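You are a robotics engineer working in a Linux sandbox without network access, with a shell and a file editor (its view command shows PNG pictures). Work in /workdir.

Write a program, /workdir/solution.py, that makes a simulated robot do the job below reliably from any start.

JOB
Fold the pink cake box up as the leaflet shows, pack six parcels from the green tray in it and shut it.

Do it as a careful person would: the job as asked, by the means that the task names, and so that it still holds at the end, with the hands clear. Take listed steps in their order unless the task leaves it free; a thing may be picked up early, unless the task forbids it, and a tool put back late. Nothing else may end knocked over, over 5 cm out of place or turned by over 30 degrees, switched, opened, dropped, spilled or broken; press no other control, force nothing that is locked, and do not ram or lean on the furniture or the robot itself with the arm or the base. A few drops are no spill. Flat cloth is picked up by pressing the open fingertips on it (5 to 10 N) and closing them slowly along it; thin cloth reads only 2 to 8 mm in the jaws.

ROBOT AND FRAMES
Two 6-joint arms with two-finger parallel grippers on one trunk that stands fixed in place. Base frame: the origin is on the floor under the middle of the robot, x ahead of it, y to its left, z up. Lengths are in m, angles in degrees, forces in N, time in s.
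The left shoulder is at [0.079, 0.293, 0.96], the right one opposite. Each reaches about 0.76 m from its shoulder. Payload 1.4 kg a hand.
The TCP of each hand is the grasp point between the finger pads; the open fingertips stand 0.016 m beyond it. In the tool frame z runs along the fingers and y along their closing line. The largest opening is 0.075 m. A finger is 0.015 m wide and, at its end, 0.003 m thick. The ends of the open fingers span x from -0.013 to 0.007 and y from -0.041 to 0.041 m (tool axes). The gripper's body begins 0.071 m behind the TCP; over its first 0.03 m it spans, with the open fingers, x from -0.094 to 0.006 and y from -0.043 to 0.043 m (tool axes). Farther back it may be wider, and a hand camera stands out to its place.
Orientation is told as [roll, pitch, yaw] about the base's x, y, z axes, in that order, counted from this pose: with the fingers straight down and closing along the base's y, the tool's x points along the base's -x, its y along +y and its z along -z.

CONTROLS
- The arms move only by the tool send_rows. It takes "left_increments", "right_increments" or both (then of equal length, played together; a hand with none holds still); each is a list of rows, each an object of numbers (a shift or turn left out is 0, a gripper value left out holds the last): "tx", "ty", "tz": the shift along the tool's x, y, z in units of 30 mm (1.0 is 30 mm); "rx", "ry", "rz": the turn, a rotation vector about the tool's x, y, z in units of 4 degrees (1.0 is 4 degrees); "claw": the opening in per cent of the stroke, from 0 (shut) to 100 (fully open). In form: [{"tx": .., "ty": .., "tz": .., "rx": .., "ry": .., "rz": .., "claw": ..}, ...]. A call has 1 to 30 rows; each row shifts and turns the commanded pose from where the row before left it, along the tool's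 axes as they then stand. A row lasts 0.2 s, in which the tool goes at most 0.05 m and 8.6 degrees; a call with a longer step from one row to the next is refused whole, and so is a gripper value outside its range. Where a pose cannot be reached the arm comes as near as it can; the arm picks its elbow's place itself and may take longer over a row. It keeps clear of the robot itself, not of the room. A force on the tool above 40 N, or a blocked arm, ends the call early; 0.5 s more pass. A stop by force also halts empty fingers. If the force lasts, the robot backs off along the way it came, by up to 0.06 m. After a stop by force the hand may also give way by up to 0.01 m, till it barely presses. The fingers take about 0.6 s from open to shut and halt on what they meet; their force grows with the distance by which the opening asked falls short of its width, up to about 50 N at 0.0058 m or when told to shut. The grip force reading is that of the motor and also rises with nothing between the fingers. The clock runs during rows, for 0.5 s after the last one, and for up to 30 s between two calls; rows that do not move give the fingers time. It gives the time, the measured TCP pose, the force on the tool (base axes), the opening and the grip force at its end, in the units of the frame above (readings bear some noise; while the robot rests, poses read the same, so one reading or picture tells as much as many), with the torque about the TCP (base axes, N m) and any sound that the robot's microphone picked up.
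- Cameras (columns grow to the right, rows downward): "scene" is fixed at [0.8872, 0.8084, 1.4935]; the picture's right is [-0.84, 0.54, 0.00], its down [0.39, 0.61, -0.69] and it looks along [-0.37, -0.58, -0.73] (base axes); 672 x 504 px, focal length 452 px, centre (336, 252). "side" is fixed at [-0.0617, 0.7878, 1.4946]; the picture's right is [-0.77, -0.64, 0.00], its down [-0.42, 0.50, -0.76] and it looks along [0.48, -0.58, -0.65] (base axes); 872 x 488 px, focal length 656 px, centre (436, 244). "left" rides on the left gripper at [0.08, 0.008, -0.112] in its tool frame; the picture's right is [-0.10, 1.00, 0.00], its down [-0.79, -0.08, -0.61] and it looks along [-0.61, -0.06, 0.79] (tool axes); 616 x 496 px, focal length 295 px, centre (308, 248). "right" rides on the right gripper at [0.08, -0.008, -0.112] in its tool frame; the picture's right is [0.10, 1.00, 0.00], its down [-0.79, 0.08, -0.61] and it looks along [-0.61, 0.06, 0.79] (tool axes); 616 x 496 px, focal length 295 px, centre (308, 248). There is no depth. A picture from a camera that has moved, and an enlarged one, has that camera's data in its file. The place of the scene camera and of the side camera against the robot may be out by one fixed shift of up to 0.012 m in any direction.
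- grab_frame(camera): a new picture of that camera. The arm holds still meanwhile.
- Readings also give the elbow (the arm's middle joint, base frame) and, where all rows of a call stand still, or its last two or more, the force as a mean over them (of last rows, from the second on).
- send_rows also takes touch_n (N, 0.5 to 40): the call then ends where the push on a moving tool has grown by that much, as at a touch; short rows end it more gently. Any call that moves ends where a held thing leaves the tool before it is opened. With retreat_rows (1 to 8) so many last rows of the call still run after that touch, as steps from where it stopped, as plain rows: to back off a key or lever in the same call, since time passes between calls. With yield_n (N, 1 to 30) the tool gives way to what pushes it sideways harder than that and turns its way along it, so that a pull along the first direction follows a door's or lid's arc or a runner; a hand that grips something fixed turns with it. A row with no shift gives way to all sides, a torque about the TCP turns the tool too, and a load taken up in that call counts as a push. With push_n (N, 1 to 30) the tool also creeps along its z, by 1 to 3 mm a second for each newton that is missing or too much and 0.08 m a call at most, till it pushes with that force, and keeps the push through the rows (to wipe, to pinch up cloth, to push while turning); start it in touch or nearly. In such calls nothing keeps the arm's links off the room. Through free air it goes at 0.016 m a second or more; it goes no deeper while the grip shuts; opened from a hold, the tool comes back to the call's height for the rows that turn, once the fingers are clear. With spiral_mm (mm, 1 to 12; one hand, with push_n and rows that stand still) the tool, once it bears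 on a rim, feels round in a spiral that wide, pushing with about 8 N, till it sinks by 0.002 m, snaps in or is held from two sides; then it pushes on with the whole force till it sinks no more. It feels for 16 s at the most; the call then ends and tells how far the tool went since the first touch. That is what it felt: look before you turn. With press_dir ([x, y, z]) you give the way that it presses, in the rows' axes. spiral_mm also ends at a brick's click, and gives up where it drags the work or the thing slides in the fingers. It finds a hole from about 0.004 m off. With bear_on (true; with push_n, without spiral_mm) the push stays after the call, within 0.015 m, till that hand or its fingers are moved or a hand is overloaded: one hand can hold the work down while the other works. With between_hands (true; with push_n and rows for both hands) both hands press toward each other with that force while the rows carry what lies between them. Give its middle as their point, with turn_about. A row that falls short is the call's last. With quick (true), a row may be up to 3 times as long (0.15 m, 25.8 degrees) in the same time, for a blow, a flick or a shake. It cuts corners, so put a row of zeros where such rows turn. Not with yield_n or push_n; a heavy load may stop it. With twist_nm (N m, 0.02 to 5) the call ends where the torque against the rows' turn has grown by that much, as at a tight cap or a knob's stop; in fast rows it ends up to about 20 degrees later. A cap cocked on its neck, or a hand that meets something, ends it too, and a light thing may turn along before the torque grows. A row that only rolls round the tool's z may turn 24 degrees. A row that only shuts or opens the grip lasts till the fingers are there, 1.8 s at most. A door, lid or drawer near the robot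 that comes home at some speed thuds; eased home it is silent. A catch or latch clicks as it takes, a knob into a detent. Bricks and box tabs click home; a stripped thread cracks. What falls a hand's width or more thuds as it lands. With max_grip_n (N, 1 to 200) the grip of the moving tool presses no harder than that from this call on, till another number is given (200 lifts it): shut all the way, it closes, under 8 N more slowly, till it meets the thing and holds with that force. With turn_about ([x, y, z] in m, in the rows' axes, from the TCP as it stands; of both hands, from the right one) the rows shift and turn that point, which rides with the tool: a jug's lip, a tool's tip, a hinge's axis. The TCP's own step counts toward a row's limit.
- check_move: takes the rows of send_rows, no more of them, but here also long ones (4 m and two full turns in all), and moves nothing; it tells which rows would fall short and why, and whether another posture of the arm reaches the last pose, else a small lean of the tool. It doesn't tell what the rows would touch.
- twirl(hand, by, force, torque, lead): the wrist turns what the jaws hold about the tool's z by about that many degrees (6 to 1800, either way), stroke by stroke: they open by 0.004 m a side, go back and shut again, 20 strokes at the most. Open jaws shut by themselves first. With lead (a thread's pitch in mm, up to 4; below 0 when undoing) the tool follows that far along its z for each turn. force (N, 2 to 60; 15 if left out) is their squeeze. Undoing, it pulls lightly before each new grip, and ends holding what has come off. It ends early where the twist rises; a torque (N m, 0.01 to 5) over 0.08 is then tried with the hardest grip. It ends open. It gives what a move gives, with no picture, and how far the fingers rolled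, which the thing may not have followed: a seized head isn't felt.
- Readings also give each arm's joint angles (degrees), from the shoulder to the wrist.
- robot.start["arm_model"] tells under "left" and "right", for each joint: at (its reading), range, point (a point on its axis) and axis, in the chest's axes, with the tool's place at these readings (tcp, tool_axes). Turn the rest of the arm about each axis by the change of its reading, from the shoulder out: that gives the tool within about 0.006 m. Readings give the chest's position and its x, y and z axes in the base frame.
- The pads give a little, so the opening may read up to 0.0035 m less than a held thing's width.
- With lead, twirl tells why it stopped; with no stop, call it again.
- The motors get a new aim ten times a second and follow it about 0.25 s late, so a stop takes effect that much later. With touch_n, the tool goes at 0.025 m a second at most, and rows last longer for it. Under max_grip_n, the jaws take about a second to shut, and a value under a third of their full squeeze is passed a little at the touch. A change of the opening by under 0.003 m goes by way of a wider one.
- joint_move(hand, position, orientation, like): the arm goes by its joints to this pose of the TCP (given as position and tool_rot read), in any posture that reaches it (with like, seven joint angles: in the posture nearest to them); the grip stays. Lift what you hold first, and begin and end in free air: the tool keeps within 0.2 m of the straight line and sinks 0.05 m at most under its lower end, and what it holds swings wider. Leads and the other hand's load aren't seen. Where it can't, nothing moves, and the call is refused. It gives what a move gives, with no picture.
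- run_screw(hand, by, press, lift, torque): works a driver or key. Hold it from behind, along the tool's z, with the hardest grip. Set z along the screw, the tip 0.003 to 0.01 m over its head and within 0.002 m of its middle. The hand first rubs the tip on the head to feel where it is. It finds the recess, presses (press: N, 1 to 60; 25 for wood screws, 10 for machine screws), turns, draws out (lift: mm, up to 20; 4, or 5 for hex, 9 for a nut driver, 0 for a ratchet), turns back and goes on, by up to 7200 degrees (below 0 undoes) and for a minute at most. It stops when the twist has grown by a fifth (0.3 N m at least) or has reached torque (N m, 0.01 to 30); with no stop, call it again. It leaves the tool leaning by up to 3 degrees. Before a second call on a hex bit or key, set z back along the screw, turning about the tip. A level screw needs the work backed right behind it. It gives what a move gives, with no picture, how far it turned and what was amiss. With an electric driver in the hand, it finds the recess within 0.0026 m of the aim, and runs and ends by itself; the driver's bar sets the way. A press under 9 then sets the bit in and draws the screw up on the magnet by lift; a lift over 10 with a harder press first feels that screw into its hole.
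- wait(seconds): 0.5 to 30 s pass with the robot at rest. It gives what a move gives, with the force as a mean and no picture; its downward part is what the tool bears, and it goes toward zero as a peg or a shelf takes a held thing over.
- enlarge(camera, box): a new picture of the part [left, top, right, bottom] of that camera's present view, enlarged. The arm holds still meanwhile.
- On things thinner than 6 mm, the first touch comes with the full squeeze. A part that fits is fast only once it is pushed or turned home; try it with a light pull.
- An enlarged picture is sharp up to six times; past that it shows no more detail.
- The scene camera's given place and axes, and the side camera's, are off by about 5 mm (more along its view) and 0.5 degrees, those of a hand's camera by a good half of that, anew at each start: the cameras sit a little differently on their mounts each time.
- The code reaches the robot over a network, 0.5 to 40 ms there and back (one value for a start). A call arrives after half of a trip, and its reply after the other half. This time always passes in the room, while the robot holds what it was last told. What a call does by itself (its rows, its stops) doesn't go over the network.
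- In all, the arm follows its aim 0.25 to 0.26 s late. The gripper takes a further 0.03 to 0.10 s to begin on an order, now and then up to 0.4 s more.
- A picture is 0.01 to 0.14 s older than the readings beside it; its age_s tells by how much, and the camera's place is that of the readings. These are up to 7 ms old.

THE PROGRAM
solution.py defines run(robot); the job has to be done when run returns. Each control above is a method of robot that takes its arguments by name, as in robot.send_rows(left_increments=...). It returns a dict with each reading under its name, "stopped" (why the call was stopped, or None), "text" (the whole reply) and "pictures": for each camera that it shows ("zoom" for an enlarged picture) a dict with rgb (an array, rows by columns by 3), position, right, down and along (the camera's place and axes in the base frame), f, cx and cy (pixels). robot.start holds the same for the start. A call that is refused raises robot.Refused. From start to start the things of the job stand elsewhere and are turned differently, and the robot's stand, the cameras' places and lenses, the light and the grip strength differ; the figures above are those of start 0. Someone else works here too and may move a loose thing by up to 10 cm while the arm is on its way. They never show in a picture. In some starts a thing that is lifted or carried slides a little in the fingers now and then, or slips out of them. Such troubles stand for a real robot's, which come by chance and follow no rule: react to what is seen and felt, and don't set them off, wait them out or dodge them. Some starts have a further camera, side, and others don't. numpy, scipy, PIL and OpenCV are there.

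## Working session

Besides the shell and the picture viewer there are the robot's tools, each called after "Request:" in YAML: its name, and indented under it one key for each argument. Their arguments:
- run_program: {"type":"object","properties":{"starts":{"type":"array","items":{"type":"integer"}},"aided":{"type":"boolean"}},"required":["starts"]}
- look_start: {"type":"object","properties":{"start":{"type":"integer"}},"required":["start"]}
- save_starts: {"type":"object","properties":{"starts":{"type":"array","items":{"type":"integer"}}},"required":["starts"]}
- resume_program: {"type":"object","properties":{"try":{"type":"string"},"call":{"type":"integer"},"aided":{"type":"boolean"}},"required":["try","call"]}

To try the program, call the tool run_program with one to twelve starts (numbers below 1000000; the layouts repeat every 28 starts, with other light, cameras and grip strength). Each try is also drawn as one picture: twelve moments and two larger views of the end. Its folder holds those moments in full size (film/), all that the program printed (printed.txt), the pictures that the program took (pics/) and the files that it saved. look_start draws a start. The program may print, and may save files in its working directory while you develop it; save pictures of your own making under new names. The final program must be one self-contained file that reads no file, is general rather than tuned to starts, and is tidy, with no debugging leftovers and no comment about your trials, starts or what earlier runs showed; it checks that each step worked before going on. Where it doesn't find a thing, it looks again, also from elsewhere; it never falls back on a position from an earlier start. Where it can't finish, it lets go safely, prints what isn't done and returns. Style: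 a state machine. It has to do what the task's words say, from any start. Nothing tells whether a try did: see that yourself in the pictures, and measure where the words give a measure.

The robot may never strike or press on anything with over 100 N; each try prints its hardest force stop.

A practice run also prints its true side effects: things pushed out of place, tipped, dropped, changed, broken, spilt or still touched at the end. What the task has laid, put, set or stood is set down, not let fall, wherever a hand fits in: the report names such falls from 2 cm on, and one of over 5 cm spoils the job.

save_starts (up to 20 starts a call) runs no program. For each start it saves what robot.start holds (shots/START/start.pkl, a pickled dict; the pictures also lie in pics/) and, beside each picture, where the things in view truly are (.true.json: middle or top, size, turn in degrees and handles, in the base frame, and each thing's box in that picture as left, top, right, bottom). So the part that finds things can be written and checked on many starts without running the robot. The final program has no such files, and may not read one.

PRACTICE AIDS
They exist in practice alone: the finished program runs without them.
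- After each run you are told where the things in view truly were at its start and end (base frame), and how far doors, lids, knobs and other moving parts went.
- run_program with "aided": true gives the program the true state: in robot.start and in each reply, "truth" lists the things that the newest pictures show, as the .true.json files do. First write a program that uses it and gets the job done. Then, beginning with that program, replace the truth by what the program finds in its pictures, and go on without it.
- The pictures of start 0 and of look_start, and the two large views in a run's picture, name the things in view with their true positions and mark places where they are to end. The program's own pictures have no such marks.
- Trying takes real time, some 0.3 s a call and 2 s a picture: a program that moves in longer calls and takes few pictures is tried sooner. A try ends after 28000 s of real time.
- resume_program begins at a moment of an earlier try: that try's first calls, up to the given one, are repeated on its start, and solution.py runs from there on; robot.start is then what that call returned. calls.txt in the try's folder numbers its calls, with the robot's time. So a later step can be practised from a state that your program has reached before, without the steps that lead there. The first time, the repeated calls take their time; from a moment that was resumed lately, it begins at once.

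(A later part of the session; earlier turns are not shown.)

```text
truly, parts that move: pink cake box left front ear turns from 90 (shut) to 0 (open) degrees: -0 at the start, -27.9 to 155.8 on the way, 88.7 at the end; pink cake box front wall turns from 90 (shut) to 0 (open) degrees: -0 at the start, -1.7 to 90.6 on the way, 23 at the end; pink cake box wall top turns from 90 (shut) to 0 (open) degrees: -0 at the start, -0.3 to 97.9 on the way, 54.9 at the end; pink cake box left side turns from 90 (shut) to 0 (open) degrees: 0 at the start, 0 to 148.4 on the way, 86.8 at the end; pink cake box inner wall turns from 90 (shut) to 0 (open) degrees: -0 at the start, -0 to 95.8 on the way, 53.7 at the end; pink cake box left back ear turns from 90 (shut) to 0 (open) degrees: 0 at the start, -28.3 to 155.7 on the way, 90.8 at the end; pink cake box right front ear turns from 90 (shut) to 0 (open) degrees: -0 at the start, -26.9 to 156 on the way, 88.8 at the end; pink cake box back wall turns from 90 (shut) to 0 (open) degrees: -0 at the start, -0.5 to 0.4 on the way, -0.1 at the end
Trying to lock the inner wall: the right hand was stopped on its way (the arm did not follow)
Trying to lock the inner wall: the tabs are not in their slots
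Trying to lock the inner wall: the box is not where it was
Trying to lock the inner wall: the box is not where it was
Trying to lock the inner wall: the tabs are not in their slots
Trying to lock the inner wall: the box is not where it was
Trying to lock the inner wall: the tabs are not in their slots
Trying to lock the inner wall: the box has moved
Trying to lock the inner wall: the box is not where it was
Not done: lock the inner wall, fold the lid's flaps, fold the back wall, pack the parcels, shut the lid

start 222: the program ran to its end; ended at 1707 s after 959 calls; force stops 0; side effects: none; picture: runs/083_start222/film.png
truly, at the start (base frame, m): pink cake box middle [0.505, 0.315, 0.721], turned -27.0 degrees; parcel middle [0.527, -0.012, 0.733], turned 173.0 degrees; pink cake box inside top [0.506, 0.317, 0.723], turned -27.0 degrees; parcel middle [0.502, -0.165, 0.733], turned 172.0 degrees; parcel middle [0.435, 0.004, 0.733], turned 166.0 degrees; parcel middle [0.409, -0.15, 0.733], turned 167.0 degrees; parcel middle [0.515, -0.089, 0.733], turned 168.0 degrees; parcel middle [0.422, -0.073, 0.733], turned 175.0 degrees; pink cake box left front ear middle [0.349, 0.268, 0.721], turned to -0.0 degrees (shut 90.0, open 0.0); pink cake box front wall middle [0.456, 0.216, 0.721], turned to -0.0 degrees (shut 90.0, open 0.0); pink cake box wall top middle [0.443, 0.191, 0.721], turned to -0.0 degrees (shut 90.0, open 0.0); pink cake box inner wall middle [0.431, 0.166, 0.721], turned to -0.0 degrees (shut 90.0, open 0.0); pink cake box left side middle [0.399, 0.368, 0.721], turned to 0.0 degrees (shut 90.0, open 0.0); pink cake box right front ear middle [0.561, 0.161, 0.721], turned to -0.0 degrees (shut 90.0, open 0.0);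 pink cake box left back ear middle [0.448, 0.467, 0.721], turned to 0.0 degrees (shut 90.0, open 0.0); pink cake box right side middle [0.612, 0.262, 0.721], turned to 0.0 degrees (shut 90.0, open 0.0)
truly, at the end (base frame, m): pink cake box middle [0.415, 0.219, 0.721], turned -11.0 degrees; parcel middle [0.476, 0.249, 0.732], turned 79.0 degrees; pink cake box inside top [0.416, 0.22, 0.723], turned -11.0 degrees; parcel middle [0.373, 0.272, 0.732], turned -100.0 degrees; parcel middle [0.425, 0.262, 0.732], turned -101.0 degrees; parcel middle [0.462, 0.18, 0.732], turned -101.0 degrees; parcel middle [0.359, 0.208, 0.741], turned 79.0 degrees; parcel middle [0.411, 0.185, 0.732], turned 80.0 degrees; pink cake box left back ear middle [0.366, 0.314, 0.746], turned to 89.4 degrees (shut 90.0, open 0.0); pink cake box left lid wing middle [0.33, 0.241, 0.748], turned to 95.3 degrees (shut 90.0, open 0.0); pink cake box back wall middle [0.433, 0.305, 0.746], turned to 87.6 degrees (shut 90.0, open 0.0); pink cake box left side middle [0.323, 0.237, 0.746], turned to 89.7 degrees (shut 90.0, open 0.0); pink cake box lid middle [0.417, 0.226, 0.767], turned to 94.7 degrees (shut 90.0, open 0.0); pink cake box right back ear middle [0.497, 0.288, 0.746], turned to 89.4 degrees (shut 90.0, open 0.0); pink cake box left front ear middle [0.335, 0.15, 0.746], turned to 89.6 degrees (shut 90.0, open 0.0); pink cake box wall top middle [0.399, 0.137, 0.771], turned to 80.6 degrees (shut 90.0, open 0.0)
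truly, parts that move: pink cake box left front ear turns from 90 (shut) to 0 (open) degrees: -0 at the start, -26.7 to 155.9 on the way, 89.6 at the end; pink cake box front wall turns from 90 (shut) to 0 (open) degrees: -0 at the start, -1.4 to 90.5 on the way, 89.5 at the end; pink cake box wall top turns from 90 (shut) to 0 (open) degrees: -0 at the start, -0.3 to 97.6 on the way, 80.6 at the end; pink cake box inner wall turns from 90 (shut) to 0 (open) degrees: -0 at the start, -0.1 to 108.7 on the way, 98.4 at the end; pink cake box left side turns from 90 (shut) to 0 (open) degrees: 0 at the start, 0 to 147.4 on the way, 89.7 at the end; pink cake box right front ear turns from 90 (shut) to 0 (open) degrees: -0 at the start, -38.6 to 156 on the way, 89.6 at the end; pink cake box left back ear turns from 90 (shut) to 0 (open) degrees: 0 at the start, -27 to 155.6 on the way, 89.4 at the end; pink cake box right side turns from 90 (shut) to 0 (open) degrees: 0 at the start, 0 to 151.4 on the way, 89.7 at the end
Trying to pack the parcels: a parcel slipped
Trying to pack the parcels: a parcel slipped
Trying to pack the parcels: a parcel is not where it was
Trying to pack the parcels: a parcel is not where it was

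start 223: the program ran to its end; ended at 1449 s after 859 calls; force stops 0; side effects: none; picture: runs/083_start223/film.png
truly, at the start (base frame, m): pink cake box middle [0.436, 0.223, 0.721], turned 6.0 degrees; parcel middle [0.427, -0.186, 0.733], turned -153.0 degrees; pink cake box inside top [0.436, 0.224, 0.723], turned 6.0 degrees; parcel middle [0.398, -0.114, 0.733], turned -162.0 degrees; parcel middle [0.515, -0.151, 0.733], turned -160.0 degrees; parcel middle [0.544, -0.224, 0.733], turned -156.0 degrees; parcel middle [0.456, -0.259, 0.733], turned -161.0 degrees; parcel middle [0.486, -0.079, 0.733], turned -155.0 degrees; pink cake box left front ear middle [0.33, 0.098, 0.721], turned to -0.0 degrees (shut 90.0, open 0.0); pink cake box left side middle [0.318, 0.21, 0.721], turned to 0.0 degrees (shut 90.0, open 0.0); pink cake box inner wall middle [0.454, 0.057, 0.721], turned to -0.0 degrees (shut 90.0, open 0.0); pink cake box wall top middle [0.451, 0.084, 0.721], turned to -0.0 degrees (shut 90.0, open 0.0); green tray middle [0.471, -0.169, 0.726], turned -158.0 degrees; pink cake box front wall middle [0.448, 0.112, 0.721], turned to -0.0 degrees (shut 90.0, open 0.0); pink cake box left back ear middle [0.306, 0.32, 0.721], turned to 0.0 degrees (shut 90.0, open 0.0); pink cake box right front ear middle [0.567, 0.124, 0.721], turned to -0.0 degrees (shut 90.0, open 0.0)
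truly, at the end (base frame, m): pink cake box middle [0.397, 0.224, 0.721], turned -8.0 degrees; parcel middle [0.454, 0.256, 0.732], turned -99.0 degrees; pink cake box inside top [0.397, 0.225, 0.723], turned -8.0 degrees; parcel middle [0.352, 0.275, 0.732], turned 82.0 degrees; parcel middle [0.404, 0.264, 0.732], turned -99.0 degrees; parcel middle [0.443, 0.188, 0.732], turned 82.0 degrees; parcel middle [0.341, 0.203, 0.732], turned 82.0 degrees; pink cake box left back ear middle [0.343, 0.316, 0.746], turned to 90.2 degrees (shut 90.0, open 0.0); pink cake box back wall middle [0.41, 0.31, 0.746], turned to 87.6 degrees (shut 90.0, open 0.0); pink cake box left lid wing middle [0.309, 0.241, 0.749], turned to 91.4 degrees (shut 90.0, open 0.0); pink cake box left side middle [0.303, 0.237, 0.746], turned to 89.6 degrees (shut 90.0, open 0.0); pink cake box lid middle [0.398, 0.23, 0.768], turned to 94.2 degrees (shut 90.0, open 0.0); pink cake box right back ear middle [0.475, 0.296, 0.746], turned to 90.1 degrees (shut 90.0, open 0.0); pink cake box left front ear middle [0.32, 0.151, 0.746], turned to 89.6 degrees (shut 90.0, open 0.0); pink cake box wall top middle [0.385, 0.141, 0.771], turned to 87.6 degrees (shut 90.0, open 0.0); pink cake box right lid wing middle [0.485, 0.215, 0.749], turned to 93.6 degrees (shut 90.0, open 0.0)
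truly, parts that move: pink cake box left front ear turns from 90 (shut) to 0 (open) degrees: -0 at the start, -15.4 to 155.8 on the way, 89.6 at the end; pink cake box left side turns from 90 (shut) to 0 (open) degrees: 0 at the start, 0 to 143.4 on the way, 89.6 at the end; pink cake box inner wall turns from 90 (shut) to 0 (open) degrees: -0 at the start, -0.1 to 109.5 on the way, 91.5 at the end; pink cake box wall top turns from 90 (shut) to 0 (open) degrees: -0 at the start, -0.3 to 98.5 on the way, 87.6 at the end; pink cake box front wall turns from 90 (shut) to 0 (open) degrees: -0 at the start, -1.7 to 90.6 on the way, 89.4 at the end; pink cake box left back ear turns from 90 (shut) to 0 (open) degrees: 0 at the start, -15.8 to 156.6 on the way, 90.2 at the end; pink cake box right front ear turns from 90 (shut) to 0 (open) degrees: -0 at the start, -37.5 to 156.1 on the way, 89.6 at the end; pink cake box back wall turns from 90 (shut) to 0 (open) degrees: -0 at the start, -0.5 to 90.5 on the way, 87.6 at the end
Trying to fold the lid's flaps: the box is not where it was
Trying to pack the parcels: a parcel was missed or slipped

start 236: the program ran to its end; ended at 1415 s after 837 calls; force stops 0; side effects: none; picture: runs/083_start236/film.png
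truly, at the start (base frame, m): pink cake box middle [0.479, 0.197, 0.721], turned 22.0 degrees; parcel middle [0.505, -0.123, 0.733], turned -45.0 degrees; pink cake box inside top [0.479, 0.199, 0.723], turned 22.0 degrees; parcel middle [0.391, -0.23, 0.733], turned -44.0 degrees; parcel middle [0.455, -0.299, 0.733], turned -51.0 degrees; parcel middle [0.448, -0.177, 0.733], turned -49.0 degrees; parcel middle [0.569, -0.192, 0.733], turned -50.0 degrees; parcel middle [0.512, -0.245, 0.733], turned -42.0 degrees; pink cake box left side middle [0.369, 0.154, 0.721], turned to 0.0 degrees (shut 90.0, open 0.0); pink cake box left front ear middle [0.41, 0.049, 0.721], turned to -0.0 degrees (shut 90.0, open 0.0); pink cake box left back ear middle [0.328, 0.257, 0.721], turned to 0.0 degrees (shut 90.0, open 0.0); pink cake box front wall middle [0.52, 0.094, 0.721], turned to -0.0 degrees (shut 90.0, open 0.0); pink cake box wall top middle [0.531, 0.068, 0.721], turned to -0.0 degrees (shut 90.0, open 0.0); pink cake box inner wall middle [0.541, 0.042, 0.721], turned to -0.0 degrees (shut 90.0, open 0.0); pink cake box back wall middle [0.439, 0.301, 0.721], turned to -0.0 degrees (shut 90.0, open 0.0); pink cake box left lid wing middle [0.297, 0.362, 0.721], turned to 0.0 degrees (shut 90.0, open 0.0)
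truly, at the end (base frame, m): pink cake box middle [0.418, 0.22, 0.721], turned -10.0 degrees; parcel middle [0.479, 0.251, 0.732], turned 81.0 degrees; pink cake box inside top [0.418, 0.222, 0.723], turned -10.0 degrees; parcel middle [0.375, 0.27, 0.732], turned 79.0 degrees; parcel middle [0.426, 0.259, 0.732], turned 79.0 degrees; parcel middle [0.464, 0.183, 0.732], turned -101.0 degrees; parcel middle [0.363, 0.201, 0.732], turned -101.0 degrees; parcel middle [0.411, 0.192, 0.732], turned -101.0 degrees; pink cake box left back ear middle [0.367, 0.314, 0.746], turned to 89.6 degrees (shut 90.0, open 0.0); pink cake box back wall middle [0.434, 0.306, 0.746], turned to 87.5 degrees (shut 90.0, open 0.0); pink cake box left lid wing middle [0.33, 0.241, 0.749], turned to 88.3 degrees (shut 90.0, open 0.0); pink cake box left side middle [0.325, 0.237, 0.746], turned to 89.8 degrees (shut 90.0, open 0.0); pink cake box lid middle [0.419, 0.227, 0.768], turned to 94.1 degrees (shut 90.0, open 0.0); pink cake box right back ear middle [0.499, 0.29, 0.746], turned to 89.4 degrees (shut 90.0, open 0.0); pink cake box left front ear middle [0.338, 0.15, 0.746], turned to 89.6 degrees (shut 90.0, open 0.0); pink cake box wall top middle [0.403, 0.138, 0.771], turned to 80.9 degrees (shut 90.0, open 0.0)
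truly, parts that move: pink cake box left side turns from 90 (shut) to 0 (open) degrees: 0 at the start, 0 to 153.1 on the way, 89.8 at the end; pink cake box left front ear turns from 90 (shut) to 0 (open) degrees: -0 at the start, -46.2 to 155.4 on the way, 89.6 at the end; pink cake box left back ear turns from 90 (shut) to 0 (open) degrees: 0 at the start, -46.6 to 155.9 on the way, 89.6 at the end; pink cake box front wall turns from 90 (shut) to 0 (open) degrees: -0 at the start, -0.8 to 90.5 on the way, 89.5 at the end; pink cake box wall top turns from 90 (shut) to 0 (open) degrees: -0 at the start, -0.3 to 98.5 on the way, 80.9 at the end; pink cake box inner wall turns from 90 (shut) to 0 (open) degrees: -0 at the start, -0 to 109.8 on the way, 98.1 at the end; pink cake box back wall turns from 90 (shut) to 0 (open) degrees: -0 at the start, -0.2 to 90.5 on the way, 87.5 at the end; pink cake box left lid wing turns from 90 (shut) to 0 (open) degrees: 0 at the start, 0 to 157.1 on the way, 88.3 at the end
```

```bash
cd /workdir; cat runs/083_start220/printed.txt; echo ------; cat runs/083_start209/printed.txt; ls runs/083_start220 runs/083_start220/pics | head -100; wc -l runs/083_start220/calls.txt
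```

```text
Trying to lock the inner wall: the right hand was stopped on its way (the arm did not follow)
Trying to lock the inner wall: the tabs are not in their slots
Trying to lock the inner wall: the box is not where it was
Trying to lock the inner wall: the box is not where it was
Trying to lock the inner wall: the tabs are not in their slots
Trying to lock the inner wall: the box is not where it was
Trying to lock the inner wall: the tabs are not in their slots
Trying to lock the inner wall: the box has moved
Trying to lock the inner wall: the box is not where it was
Not done: lock the inner wall, fold the lid's flaps, fold the back wall, pack the parcels, shut the lid
------
Trying to fold the lid's flaps: the box is not where it was
Trying to fold the lid's flaps: the box has moved
Trying to pack the parcels: the right hand was stopped on its way (stopped in row 8 (right hand): the held thing left the tool; the commanded pose is now the measured one)
Trying to pack the parcels: a parcel is not where it was
Trying to pack the parcels: a parcel was missed or slipped
runs/083_start220:
calls.txt
film
film.png
pics
printed.txt
solution.py

runs/083_start220/pics:
000_left.json
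000_left.png
000_right.json
000_right.png
000_scene.json
000_scene.png
000_side.json
000_side.png
005_left.json
005_left.png
008_left.json
008_left.png
012_left.json
012_left.png
016_left.json
016_left.png
021_right.json
021_right.png
025_right.json
025_right.png
029_right.json
029_right.png
032_right.json
032_right.png
036_right.json
036_right.png
041_left.json
041_left.png
047_left.json
047_left.png
051_left.json
051_left.png
062_left.json
062_left.png
063_zoom.json
063_zoom.png
067_left.json
067_left.png
078_left.json
078_left.png
079_zoom.json
079_zoom.png
083_left.json
083_left.png
095_left.json
095_left.png
096_zoom.json
096_zoom.png
101_right.json
101_right.png
106_left.json
106_left.png
121_left.json
121_left.png
122_zoom.json
122_zoom.png
125_left.json
125_left.png
132_left.json
132_left.png
135_left.json
135_left.png
146_left.json
146_left.png
147_zoom.json
147_zoom.png
150_left.json
150_left.png
163_left.json
163_left.png
164_zoom.json
164_zoom.png
169_right.json
169_right.png
173_left.json
173_left.png
187_left.json
187_left.png
188_zoom.json
188_zoom.png
194_right.json
194_right.png
197_left.json
197_left.png
209_left.json
209_left.png
215_right.json
215_right.png
218_left.json
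218_left.png
229_left.json
795 runs/083_start220/calls.txt
```

```bash
cd /workdir; cat src/9z_job.py
```

```text
# ---------------------------------------------------------------- the job
PATIENCE = 8
EARS = ['near front ear', 'far front ear', 'far back ear', 'near back ear']
VIEWPOINTS = {'left': [mm(-90, 40, 280), mm(-110, 0, 210), mm(-40, 130, 210), mm(-40, -40, 190)],
              'right': [mm(-60, -170, 270), mm(-90, -130, 210), mm(0, -190, 200), mm(-40, -100, 190)]}
PACKING = 'count', 'lay_flat', 'take', 'put'
# What is left to do when a state does not get through.
STEPS = {'survey': 'find the box', 'calibrate': 'find the box', 'near_side': 'fold the side walls', 'far_side': 'fold the side walls',
         'ears': 'fold the ears in', 'front': 'fold the front wall', 'latch': 'lock the inner wall', 'lid_flaps': 'fold the lid\'s flaps',
         'back': 'fold the back wall', **dict.fromkeys(PACKING, 'pack the parcels'), 'shut': 'shut the lid'}


class Job:
    """The state machine: each state is a method that does a step, checks it and names the next state."""

    def __init__(self, robot):
        self.world = World(robot.start)
        self.mover = Mover(robot, self.world)
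        self.state, self.interrupted, self.setbacks = 'survey', None, Counter()
        self.tray = self.hold = self.stray = None
        self.turned_ears, self.waiting, self.packed = set(), [], set()

    def step(self):
        try:
            self.state = getattr(self, self.state)()
        except (Trouble, self.mover.robot.Refused) as trouble:
            if self.state in ('give_up', 'leave'):
                self.state = 'leave' if self.state == 'give_up' else 'done'
                return
            if self.state != 'recover':
                self.interrupted = self.state
            self.setbacks[self.interrupted] += 1
            self.state = 'recover' if self.setbacks[self.interrupted] <= PATIENCE else 'give_up'
            print(f'Trying to {STEPS[self.interrupted]}: {trouble}')

    # -------- finding things
    def survey(self):
        """Find the blank, the tray and the table's edge roughly; at a second try, from other places."""
        world, mover, tries = self.world, self.mover, sum(self.setbacks.values())
        views = {camera: View(world, camera, picture) for camera, picture in mover.robot.start['pictures'].items()}
        if tries:
            for hand, y in (('left', 0.2), ('right', -0.2)):
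                table = level_grid((0.3, y - 0.2), (0.65, y + 0.25), 0.1, TABLE).reshape(-1, 3)
                views[hand] = mover.peer(hand, np.array([0.3, y * (0.8 + 0.3 * (tries % 3)), TABLE + 0.36]), table)
            views['scene'] = mover.view('scene')
        own = [views[camera] for camera in ('scene', 'left', 'right')]
        (place, yaw, blank_match), (*self.tray, tray_match) = find_blank(own), find_tray(own)
        if min(blank_match, tray_match) < 0.5:
            raise Trouble('the blank or the tray is not to be seen')
        world.box_lie = *place[:2], yaw
        world.box_may_move(0.015, 4)
        world.study(views['scene'], 0, WIDE_REACHES)
        edge = find_table_edge([view for view in views.values() if view.arm is None], place)
        world.table_edge = place[0] - 0.14 if edge is None else edge
        self.mark_tray()
        free = max(world.outline()[:, 0].max(), self.tray[0][0] + 0.15, 0.59) + 0.02
        leaning = about([0, 1, 0], 27)
        world.blocks['beyond'] = np.array([free, 0, TABLE]) + leaning @ [0.3, 0, 0], leaning, np.array([0.3, 1, 0.5])
        return 'calibrate'

    def mark_tray(self):
        place, yaw = self.tray
        self.world.blocks['tray'] = np.r_[place[:2], TABLE], about(UP, yaw), np.r_[TRAY[:2] / 2, 0.023]

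    def calibrate(self):
        """Pictures of the flat blank in unlike postures tell how each arm differs from its readings."""
        world, mover = self.world, self.mover
        for hand, eyes in VIEWPOINTS.items():
            mover.park(OTHER[hand])
            tools, good = [], 0
            for eye in eyes:
                view = mover.peer(hand, world.box_place + eye, world.in_room(EDGE_PLACE[::8]), tools, STROKE)
                tools.append(mover.aim(hand)[1])
                if good < 2:
                    world.fit_fingertips(view)
                good += world.study(view, 0, WIDE_REACHES, max(7 - 4 * good, 0))
            if good < 3:
                raise Trouble(f'the {hand} hand does not see the blank well')
        self.see_tray()
        mover.park('right')
        return 'near_side'

    def see_tray(self):
        view = self.peer_at('right', self.tray[0], 0.13)
        *tray, match = find_tray([view])
        if match > 0.6:
            self.tray = tray
        self.mark_tray()

    def peer_at(self, hand, middle, reach, unlike=()):
        """A picture of the table's top about a point."""
        targets = level_grid(middle[:2] - reach, middle[:2] + 1.1 * reach, reach / 2, TABLE).reshape(-1, 3)
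        eye = np.r_[middle[:2] - 0.04 * unit((middle - self.world.arms[hand].points[0])[:2]), TABLE + 0.17 + reach]
        return self.mover.peer(hand, eye, targets, unlike, 0.)

    def find_box(self):
        """Look where the box was; if it is not there, where the scene camera shows the most pink."""
        world, mover, lie, tools = self.world, self.mover, self.world.box_lie, []
        for height in (0.37, 0.4, 0.34, 0.42):
            view = mover.peer('left', world.in_room([-0.08, 0.04, height]), world.outline(), tools)
            tools.append(mover.aim('left')[1])
            if world.study(view, 0.12, needed=0.6):
                return mover.second_opinion()
            if len(tools) == 2:
                mover.park('left')
                world.search_table(mover.view('scene'))
                if lies_apart(lie, world.box_lie, 0.25, 90):
                    world.box_lie = lie
        world.box_lie = lie
        raise Trouble('the box is not to be found')

    # -------- folding
    @property
    def working_x(self):
        return max(0.4, self.world.table_edge + 0.093)

    def misplaced(self, goal, distance, degrees):
        return lies_apart(self.world.box_lie, goal, distance, degrees) or self.world.box_lie[0] < self.world.table_edge + 0.078

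    def square_up(self):
        """Bring the box to where both arms work on it best; after a setback more exactly, and then to a slightly different place."""
        world, setbacks = self.world, self.setbacks[self.state]
        goal = np.array([0.4, 0.22, -8]) + (self.working_x - 0.4) * np.array([1, 0.4, -120])
        goal += (clear_of_tray(world, goal, 0.04) - goal)[1] * np.array([0, 1, -90])
        goal = clear_of_tray(world, goal + (setbacks > 1) * np.array([0, 0.015, -6 * (-1) ** setbacks]), 0.04)
        if self.misplaced(goal, *((0.012, 3) if setbacks else (0.02, 5))):
            self.mover.park('right')
            slide_box(self.mover, goal)

    def draw_near(self):
        """The same for a blank that has no wall yet to be taken by."""
        for _ in range(4):
            _, y, yaw = self.world.box_lie
            goal = clear_of_tray(self.world, np.array([self.working_x, np.clip(y, 0.2, 0.3), yaw]), 0.02)
            if self.misplaced(goal, 0.025, 5):
                drag_blank(self.mover, goal)

    def near_side(self):
        self.raise_side('near')
        return 'far_side'

    def far_side(self):
        self.raise_side('far')
        return 'ears'

    def raise_side(self, wall):
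        """A side wall that leans outward would hold its ears too high for the front wall to close over them."""
        world = self.world
        if world.angles[wall] > 60:
            look_again(self.mover, wall)
        for _ in range(8):
            if world.angles[wall] >= 84:
                return world.expect(wall, world.angles[wall], 2)
            if world.angles['near'] < 8:
                self.draw_near()
            elif wall == 'far' or world.angles['near'] > 72 and self.setbacks[self.state]:
                self.square_up()
            if world.angles[wall] >= 36 and (plan := plan_crease(world, wall, 21 if world.angles[wall] < 72 else 24)):
                crease_wall(self.mover, wall, *plan)
            else:
                nip(self.mover, wall, fold_for(81))
        raise Trouble(f'the {wall} wall does not stay upright')

    def fold_flap(self, hinge, rest, least):
        """Nip a flap till it rests at the least angle; a stubborn one is allowed to fall short by a little."""
        world, goal, firm_nips = self.world, fold_for(rest), 0
        if world.angles[hinge] > STEEP:
            self.square_up()
            look_again(self.mover, hinge)
        for _ in range(12):
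            before = world.angles[hinge]
            if before > least - 2 * max(firm_nips - 1, 0):
                return world.expect(hinge, before, 2)
            self.square_up()
            nip(self.mover, hinge, goal)
            if before > STEEP and world.angles[hinge] > 72:
                goal, firm_nips = goal + 0.8 * (fold_for(rest) - fold_for(world.angles[hinge])), firm_nips + 1
        raise Trouble(f'the {hinge} flap does not stay up')

    def ears(self):
        """An ear that falls short of square stands on the front or back wall and wedges it down, so it is turned again."""
        for allowance, ear in product((0, 1, 14), EARS):
            if ear not in self.turned_ears:
                self.square_up()
                turn_ear(self.mover, ear)
                if self.world.angles[ear] > (89 if 'back' in ear else 87) - allowance:
                    self.turned_ears.add(ear)
        if len(self.turned_ears) < len(EARS):
            raise Trouble('an ear does not stay in')
        for ear in EARS:
            self.world.expect(ear, self.world.angles[ear], 2)
        return 'front'

    def front(self):
        """Raise the edge of the inner wall, and lift the whole front by it."""
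        world, mover = self.world, self.mover
        if world.angles['front'] < 30:
            if world.angles['front'] < 6:
                self.fold_flap('inner', 40, 8)
            self.square_up()
            lift_front(mover)
        if world.angles['front'] < 30:
            raise Trouble('the front does not stay up')
        return 'latch'

    def latch(self):
        """Each of the two tabs clicks as it goes home; a front that stands by itself is trusted only after more tries."""
        world, mover = self.world, self.mover
        if world.angles['front'] < 30:
            return 'front'
        if world.angles['front'] < 84:
            mover.clicks = 0
        if mover.clicks < 2:
            if self.setbacks['latch']:
                self.square_up()
            try:
                comb = roll_front(mover, propping_steps if world.angles['rim'] + world.angles['inner'] > 70 else rolling_steps)
                press_rim(mover, comb)
                mover.park('right')
                release_front(mover, comb.section)
            finally:
                world.loosen_together(('front', 'rim', 'inner'), FRONT_SHAPES)
            mover.look('left')
        if world.angles['front'] < 84 or mover.clicks < 2 and self.setbacks['latch'] < 2:
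            raise Trouble('the tabs are not in their slots')
        for hinge, angle in zip(('front', 'rim', 'inner'), LATCHED):
            world.expect(hinge, angle, 1)
        return 'lid_flaps'

    def lid_flaps(self):
        """The wings must lean in, or they would come down on the side walls; the tuck must not, for it holds the lid shut."""
        for hinge, rest, least in (('near wing', 96, 92), ('far wing', 96, 92), ('tuck', 64, 45)):
            self.fold_flap(hinge, rest, least)
        return 'back'

    def back(self):
        world, mover = self.world, self.mover
        self.square_up()
        if lid_slope(world) < 11:
            lift_lid(mover)
        if lid_slope(world) < 11:
            raise Trouble('the lid does not stay off the table')
        raise_back(mover)
        self.find_box()
        if lid_slope(world) < 33 or world.angles['back'] < 20:
            raise Trouble('the back wall does not stay up')
        world.expect('back', world.angles['back'], 5)
        return 'count'

    # -------- packing
    def level_at(self, place):
        """The height of the middle of a parcel that lies here: in the box, on the tray or on the bare table."""
        on_tray = (np.abs((place - self.tray[0]) @ about(UP, self.tray[1]))[:2] < TRAY[:2] / 2).all()
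        return np.r_[place[:2], PARCEL_LEVEL if on_tray or self.in_box(place) else TABLE + PARCEL[2] / 2]

    def in_box(self, place):
        return (np.abs(self.world.in_box(place)[:2]) < 0.09).all()

    def spot(self, k):
        return Parcel(self.level_at(self.world.in_room(SPOTS[k])), self.world.box_lie[2] + 90)

    def mark_parcels(self, but=None):
        world = self.world
        others = [self.spot(k) for k in self.packed] + [parcel for parcel in self.waiting if parcel is not but]
        world.blocks = {'beyond': world.blocks['beyond'], **dict(enumerate(map(parcel_block, others)))}

    def sort_out(self, sightings):
        """The packed spots at which a parcel is seen; and the other parcels, the surest first, each with whether it is sure."""
        seen, others = set(), []
        for place, yaw, quality in sorted(sightings, key=lambda sighting: -sighting[2]):
            there = {k for k in self.packed if np.linalg.norm(place - self.spot(k).place) < 0.018}
            seen |= there
            if not there and all(np.linalg.norm(place - parcel.place) > 0.025 for parcel, _ in others):
                free = not any(overlaps(place, parcel) for parcel in [*map(self.spot, self.packed), *(parcel for parcel, _ in others)])
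                others.append((Parcel(self.level_at(place), yaw), quality * free))
        return seen, [(parcel, quality > 0.85) for parcel, quality in sorted(others, key=lambda other: -other[1])]

    def count(self):
        """Find the six parcels: those that were set down on their spots in the box are packed, the others wait."""
        world, mover, views, sightings = self.world, self.mover, [], []
        places = [('right', self.tray[0], 0.15), ('right', (2 * self.tray[0] + world.in_room(RELAY)) / 3, 0.2),
                  ('left', world.in_room(RELAY / 2), 0.15), ('left', world.box_place, 0.08)]
        if self.packed:
            places.insert(0, places.pop())
        tools = {'left': [], 'right': []}
        for hand, middle, reach in places * 2:
            mover.park(OTHER[hand])
            views.append(self.peer_at(hand, middle, reach, tools[hand]))
            tools[hand].append(mover.aim(hand)[1])
            sightings += find_parcels(views[-1], np.r_[middle[:2], PARCEL_LEVEL], reach + 0.06)
            seen, others = self.sort_out(sightings)
            sure = sum(is_sure for _, is_sure in others)
            if len(seen) + sure * (self.interrupted not in PACKING) >= len(SPOTS):
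                break
        else:
            self.check_lying(views, [*map(self.spot, seen), *(parcel for parcel, _ in others)])
        self.packed -= set(list(self.packed - seen)[:max(len(self.packed) + sure - len(SPOTS), 0)])
        self.waiting = [parcel for parcel, _ in others[:len(SPOTS) - len(self.packed)]]
        if len(self.packed) == len(SPOTS):
            return 'shut'
        if not self.waiting:
            raise Trouble('a parcel is not to be found')
        return 'take'

    def check_lying(self, views, parcels):
        """A parcel that has slipped may lean or stand on end; it is then missed, or the least sure of those found."""
        world, known = self.world, parcels[:len(SPOTS) - 1]
        ends = np.array([self.tray[0], world.box_place])[:, :2]
        low, high = np.maximum(ends.min(0) - 0.16, [world.table_edge + 0.01, -1]), ends.max(0) + 0.16
        grid = np.vstack([level_grid(low, high, 0.006, TABLE + height) for height in (0.012, 0.03)])
        if stray := find_stray(views, list(map(parcel_block, known)), grid):
            self.stray, self.waiting = stray, known
            raise Trouble('a parcel does not lie flat')

    def lay_flat(self):
        world, stray, self.stray = self.world, self.stray, None
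        self.mark_parcels()
        spots = [world.in_room(RELAY + mm(x, -10, 0)) for x in (0, 60, -40)]
        spot = max(spots, key=lambda spot: min([0.08] + [np.linalg.norm(parcel.place - spot) for parcel in self.waiting]))
        for hand in ('left', 'right'):
            if plan := plan_righting(world, hand, *stray, spot):
                self.mover.park(OTHER[hand])
                right_parcel(self.mover, hand, *plan)
                return 'count'
        raise Trouble('a parcel cannot be laid flat')

    def goal_for(self, hold):
        """Where a hand sets its parcel down: the left one in the box, the right one within the left one's reach."""
        world = self.world
        if hold.hand == 'left':
            free = [k for k in range(len(SPOTS)) if k not in self.packed]
            return next((self.spot(k) for k in free if plan_put(world, self.spot(k), Hold('left'), 0)), self.spot(free[0]))
        place = self.level_at(world.in_room(RELAY))
        away = place - world.arms['right'].points[0]
        return Parcel(place, np.degrees(np.arctan2(away[1], away[0])) + 90 * hold.lengthwise)

    def take(self):
        """The left hand takes a parcel that it reaches with ease; else the right one fetches one for it."""
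        world = self.world
        self.waiting.sort(key=lambda parcel: np.linalg.norm(parcel.place - world.box_place))
        for (hand, reach, pivot), parcel in product((('left', 0.5, 12), ('right', 0.8, 24), ('left', 0.65, 24)), self.waiting):
            self.mark_parcels(parcel)
            near = np.linalg.norm((parcel.place - world.arms[hand].points[1])[:2]) < reach
            if near and (hold := plan_hold(world, hand, parcel, self.goal_for, pivot)):
                self.mover.park(OTHER[hand])
                self.waiting = [other for other in self.waiting if other is not parcel]
                self.hold = take_parcel(self.mover, parcel, hold)
                return 'put'
        raise Trouble('no parcel can be taken')

    def put(self):
        world, mover, hold = self.world, self.mover, self.hold
        self.mark_parcels()
        goal = self.goal_for(hold)
        put_parcel(mover, goal, hold)
        self.hold = None
        if hold.hand == 'right':
            self.waiting.append(goal)
            return 'take'
        self.packed.add(min(range(len(SPOTS)), key=lambda k: np.linalg.norm(self.spot(k).place - goal.place)))
        return 'take' if self.waiting and len(self.packed) < len(SPOTS) else 'count'

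    # -------- shutting, and leaving off
    def shut(self):
        """From above, a lid that is a little ajar looks shut; from behind and lower down it shows against the table."""
        world, mover = self.world, self.mover
        self.mark_tray()
        mover.park('right')
        shut_lid(mover)
        mover.park('right')
        world.loosen_together(('back', 'lid', 'tuck'), LID_SHAPES)
        self.find_box()
        if world.angles['back'] + world.angles['lid'] > 140:
            world.study(mover.peer('left', world.in_room(mm(-50, 250, 260)), world.outline()))
        if world.angles['back'] + world.angles['lid'] < 172:
            raise Trouble('the lid does not stay down')
        return 'leave'

    def recover(self):
        """Let go, find the box again and take up the step that was interrupted."""
        mover = self.mover
        if self.hold and not has_parcel(mover, self.hold.hand):
            self.hold = None
        for hand in ('right', 'left'):
            mover.let_go(hand, bool(self.hold) and self.hold.hand == hand)
        if self.interrupted in ('survey', 'calibrate'):
            return 'survey'
        mover.withdraw()
        self.find_box()
        if self.interrupted in PACKING:
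            return 'put' if self.hold else 'lay_flat' if self.stray else 'count'
        return self.interrupted

    def give_up(self):
        steps = list(dict.fromkeys(STEPS.values()))
        print('Not done:', ', '.join(steps[steps.index(STEPS[self.interrupted]):]))
        if self.hold:
            hand, pose = self.hold.hand, self.mover.aim(self.hold.hand)
            self.mover.play({hand: self.mover.along_lines(hand, [raised(pose, TABLE + 0.015 - pose[0][2])])}, touch_n=12)
        return 'leave'

    def leave(self):
        for hand in ('right', 'left'):
            self.mover.let_go(hand)
            self.mover.park(hand, STROKE)
        return 'done'


def run(robot):
    job = Job(robot)
    while job.state != 'done':
        job.step()
```

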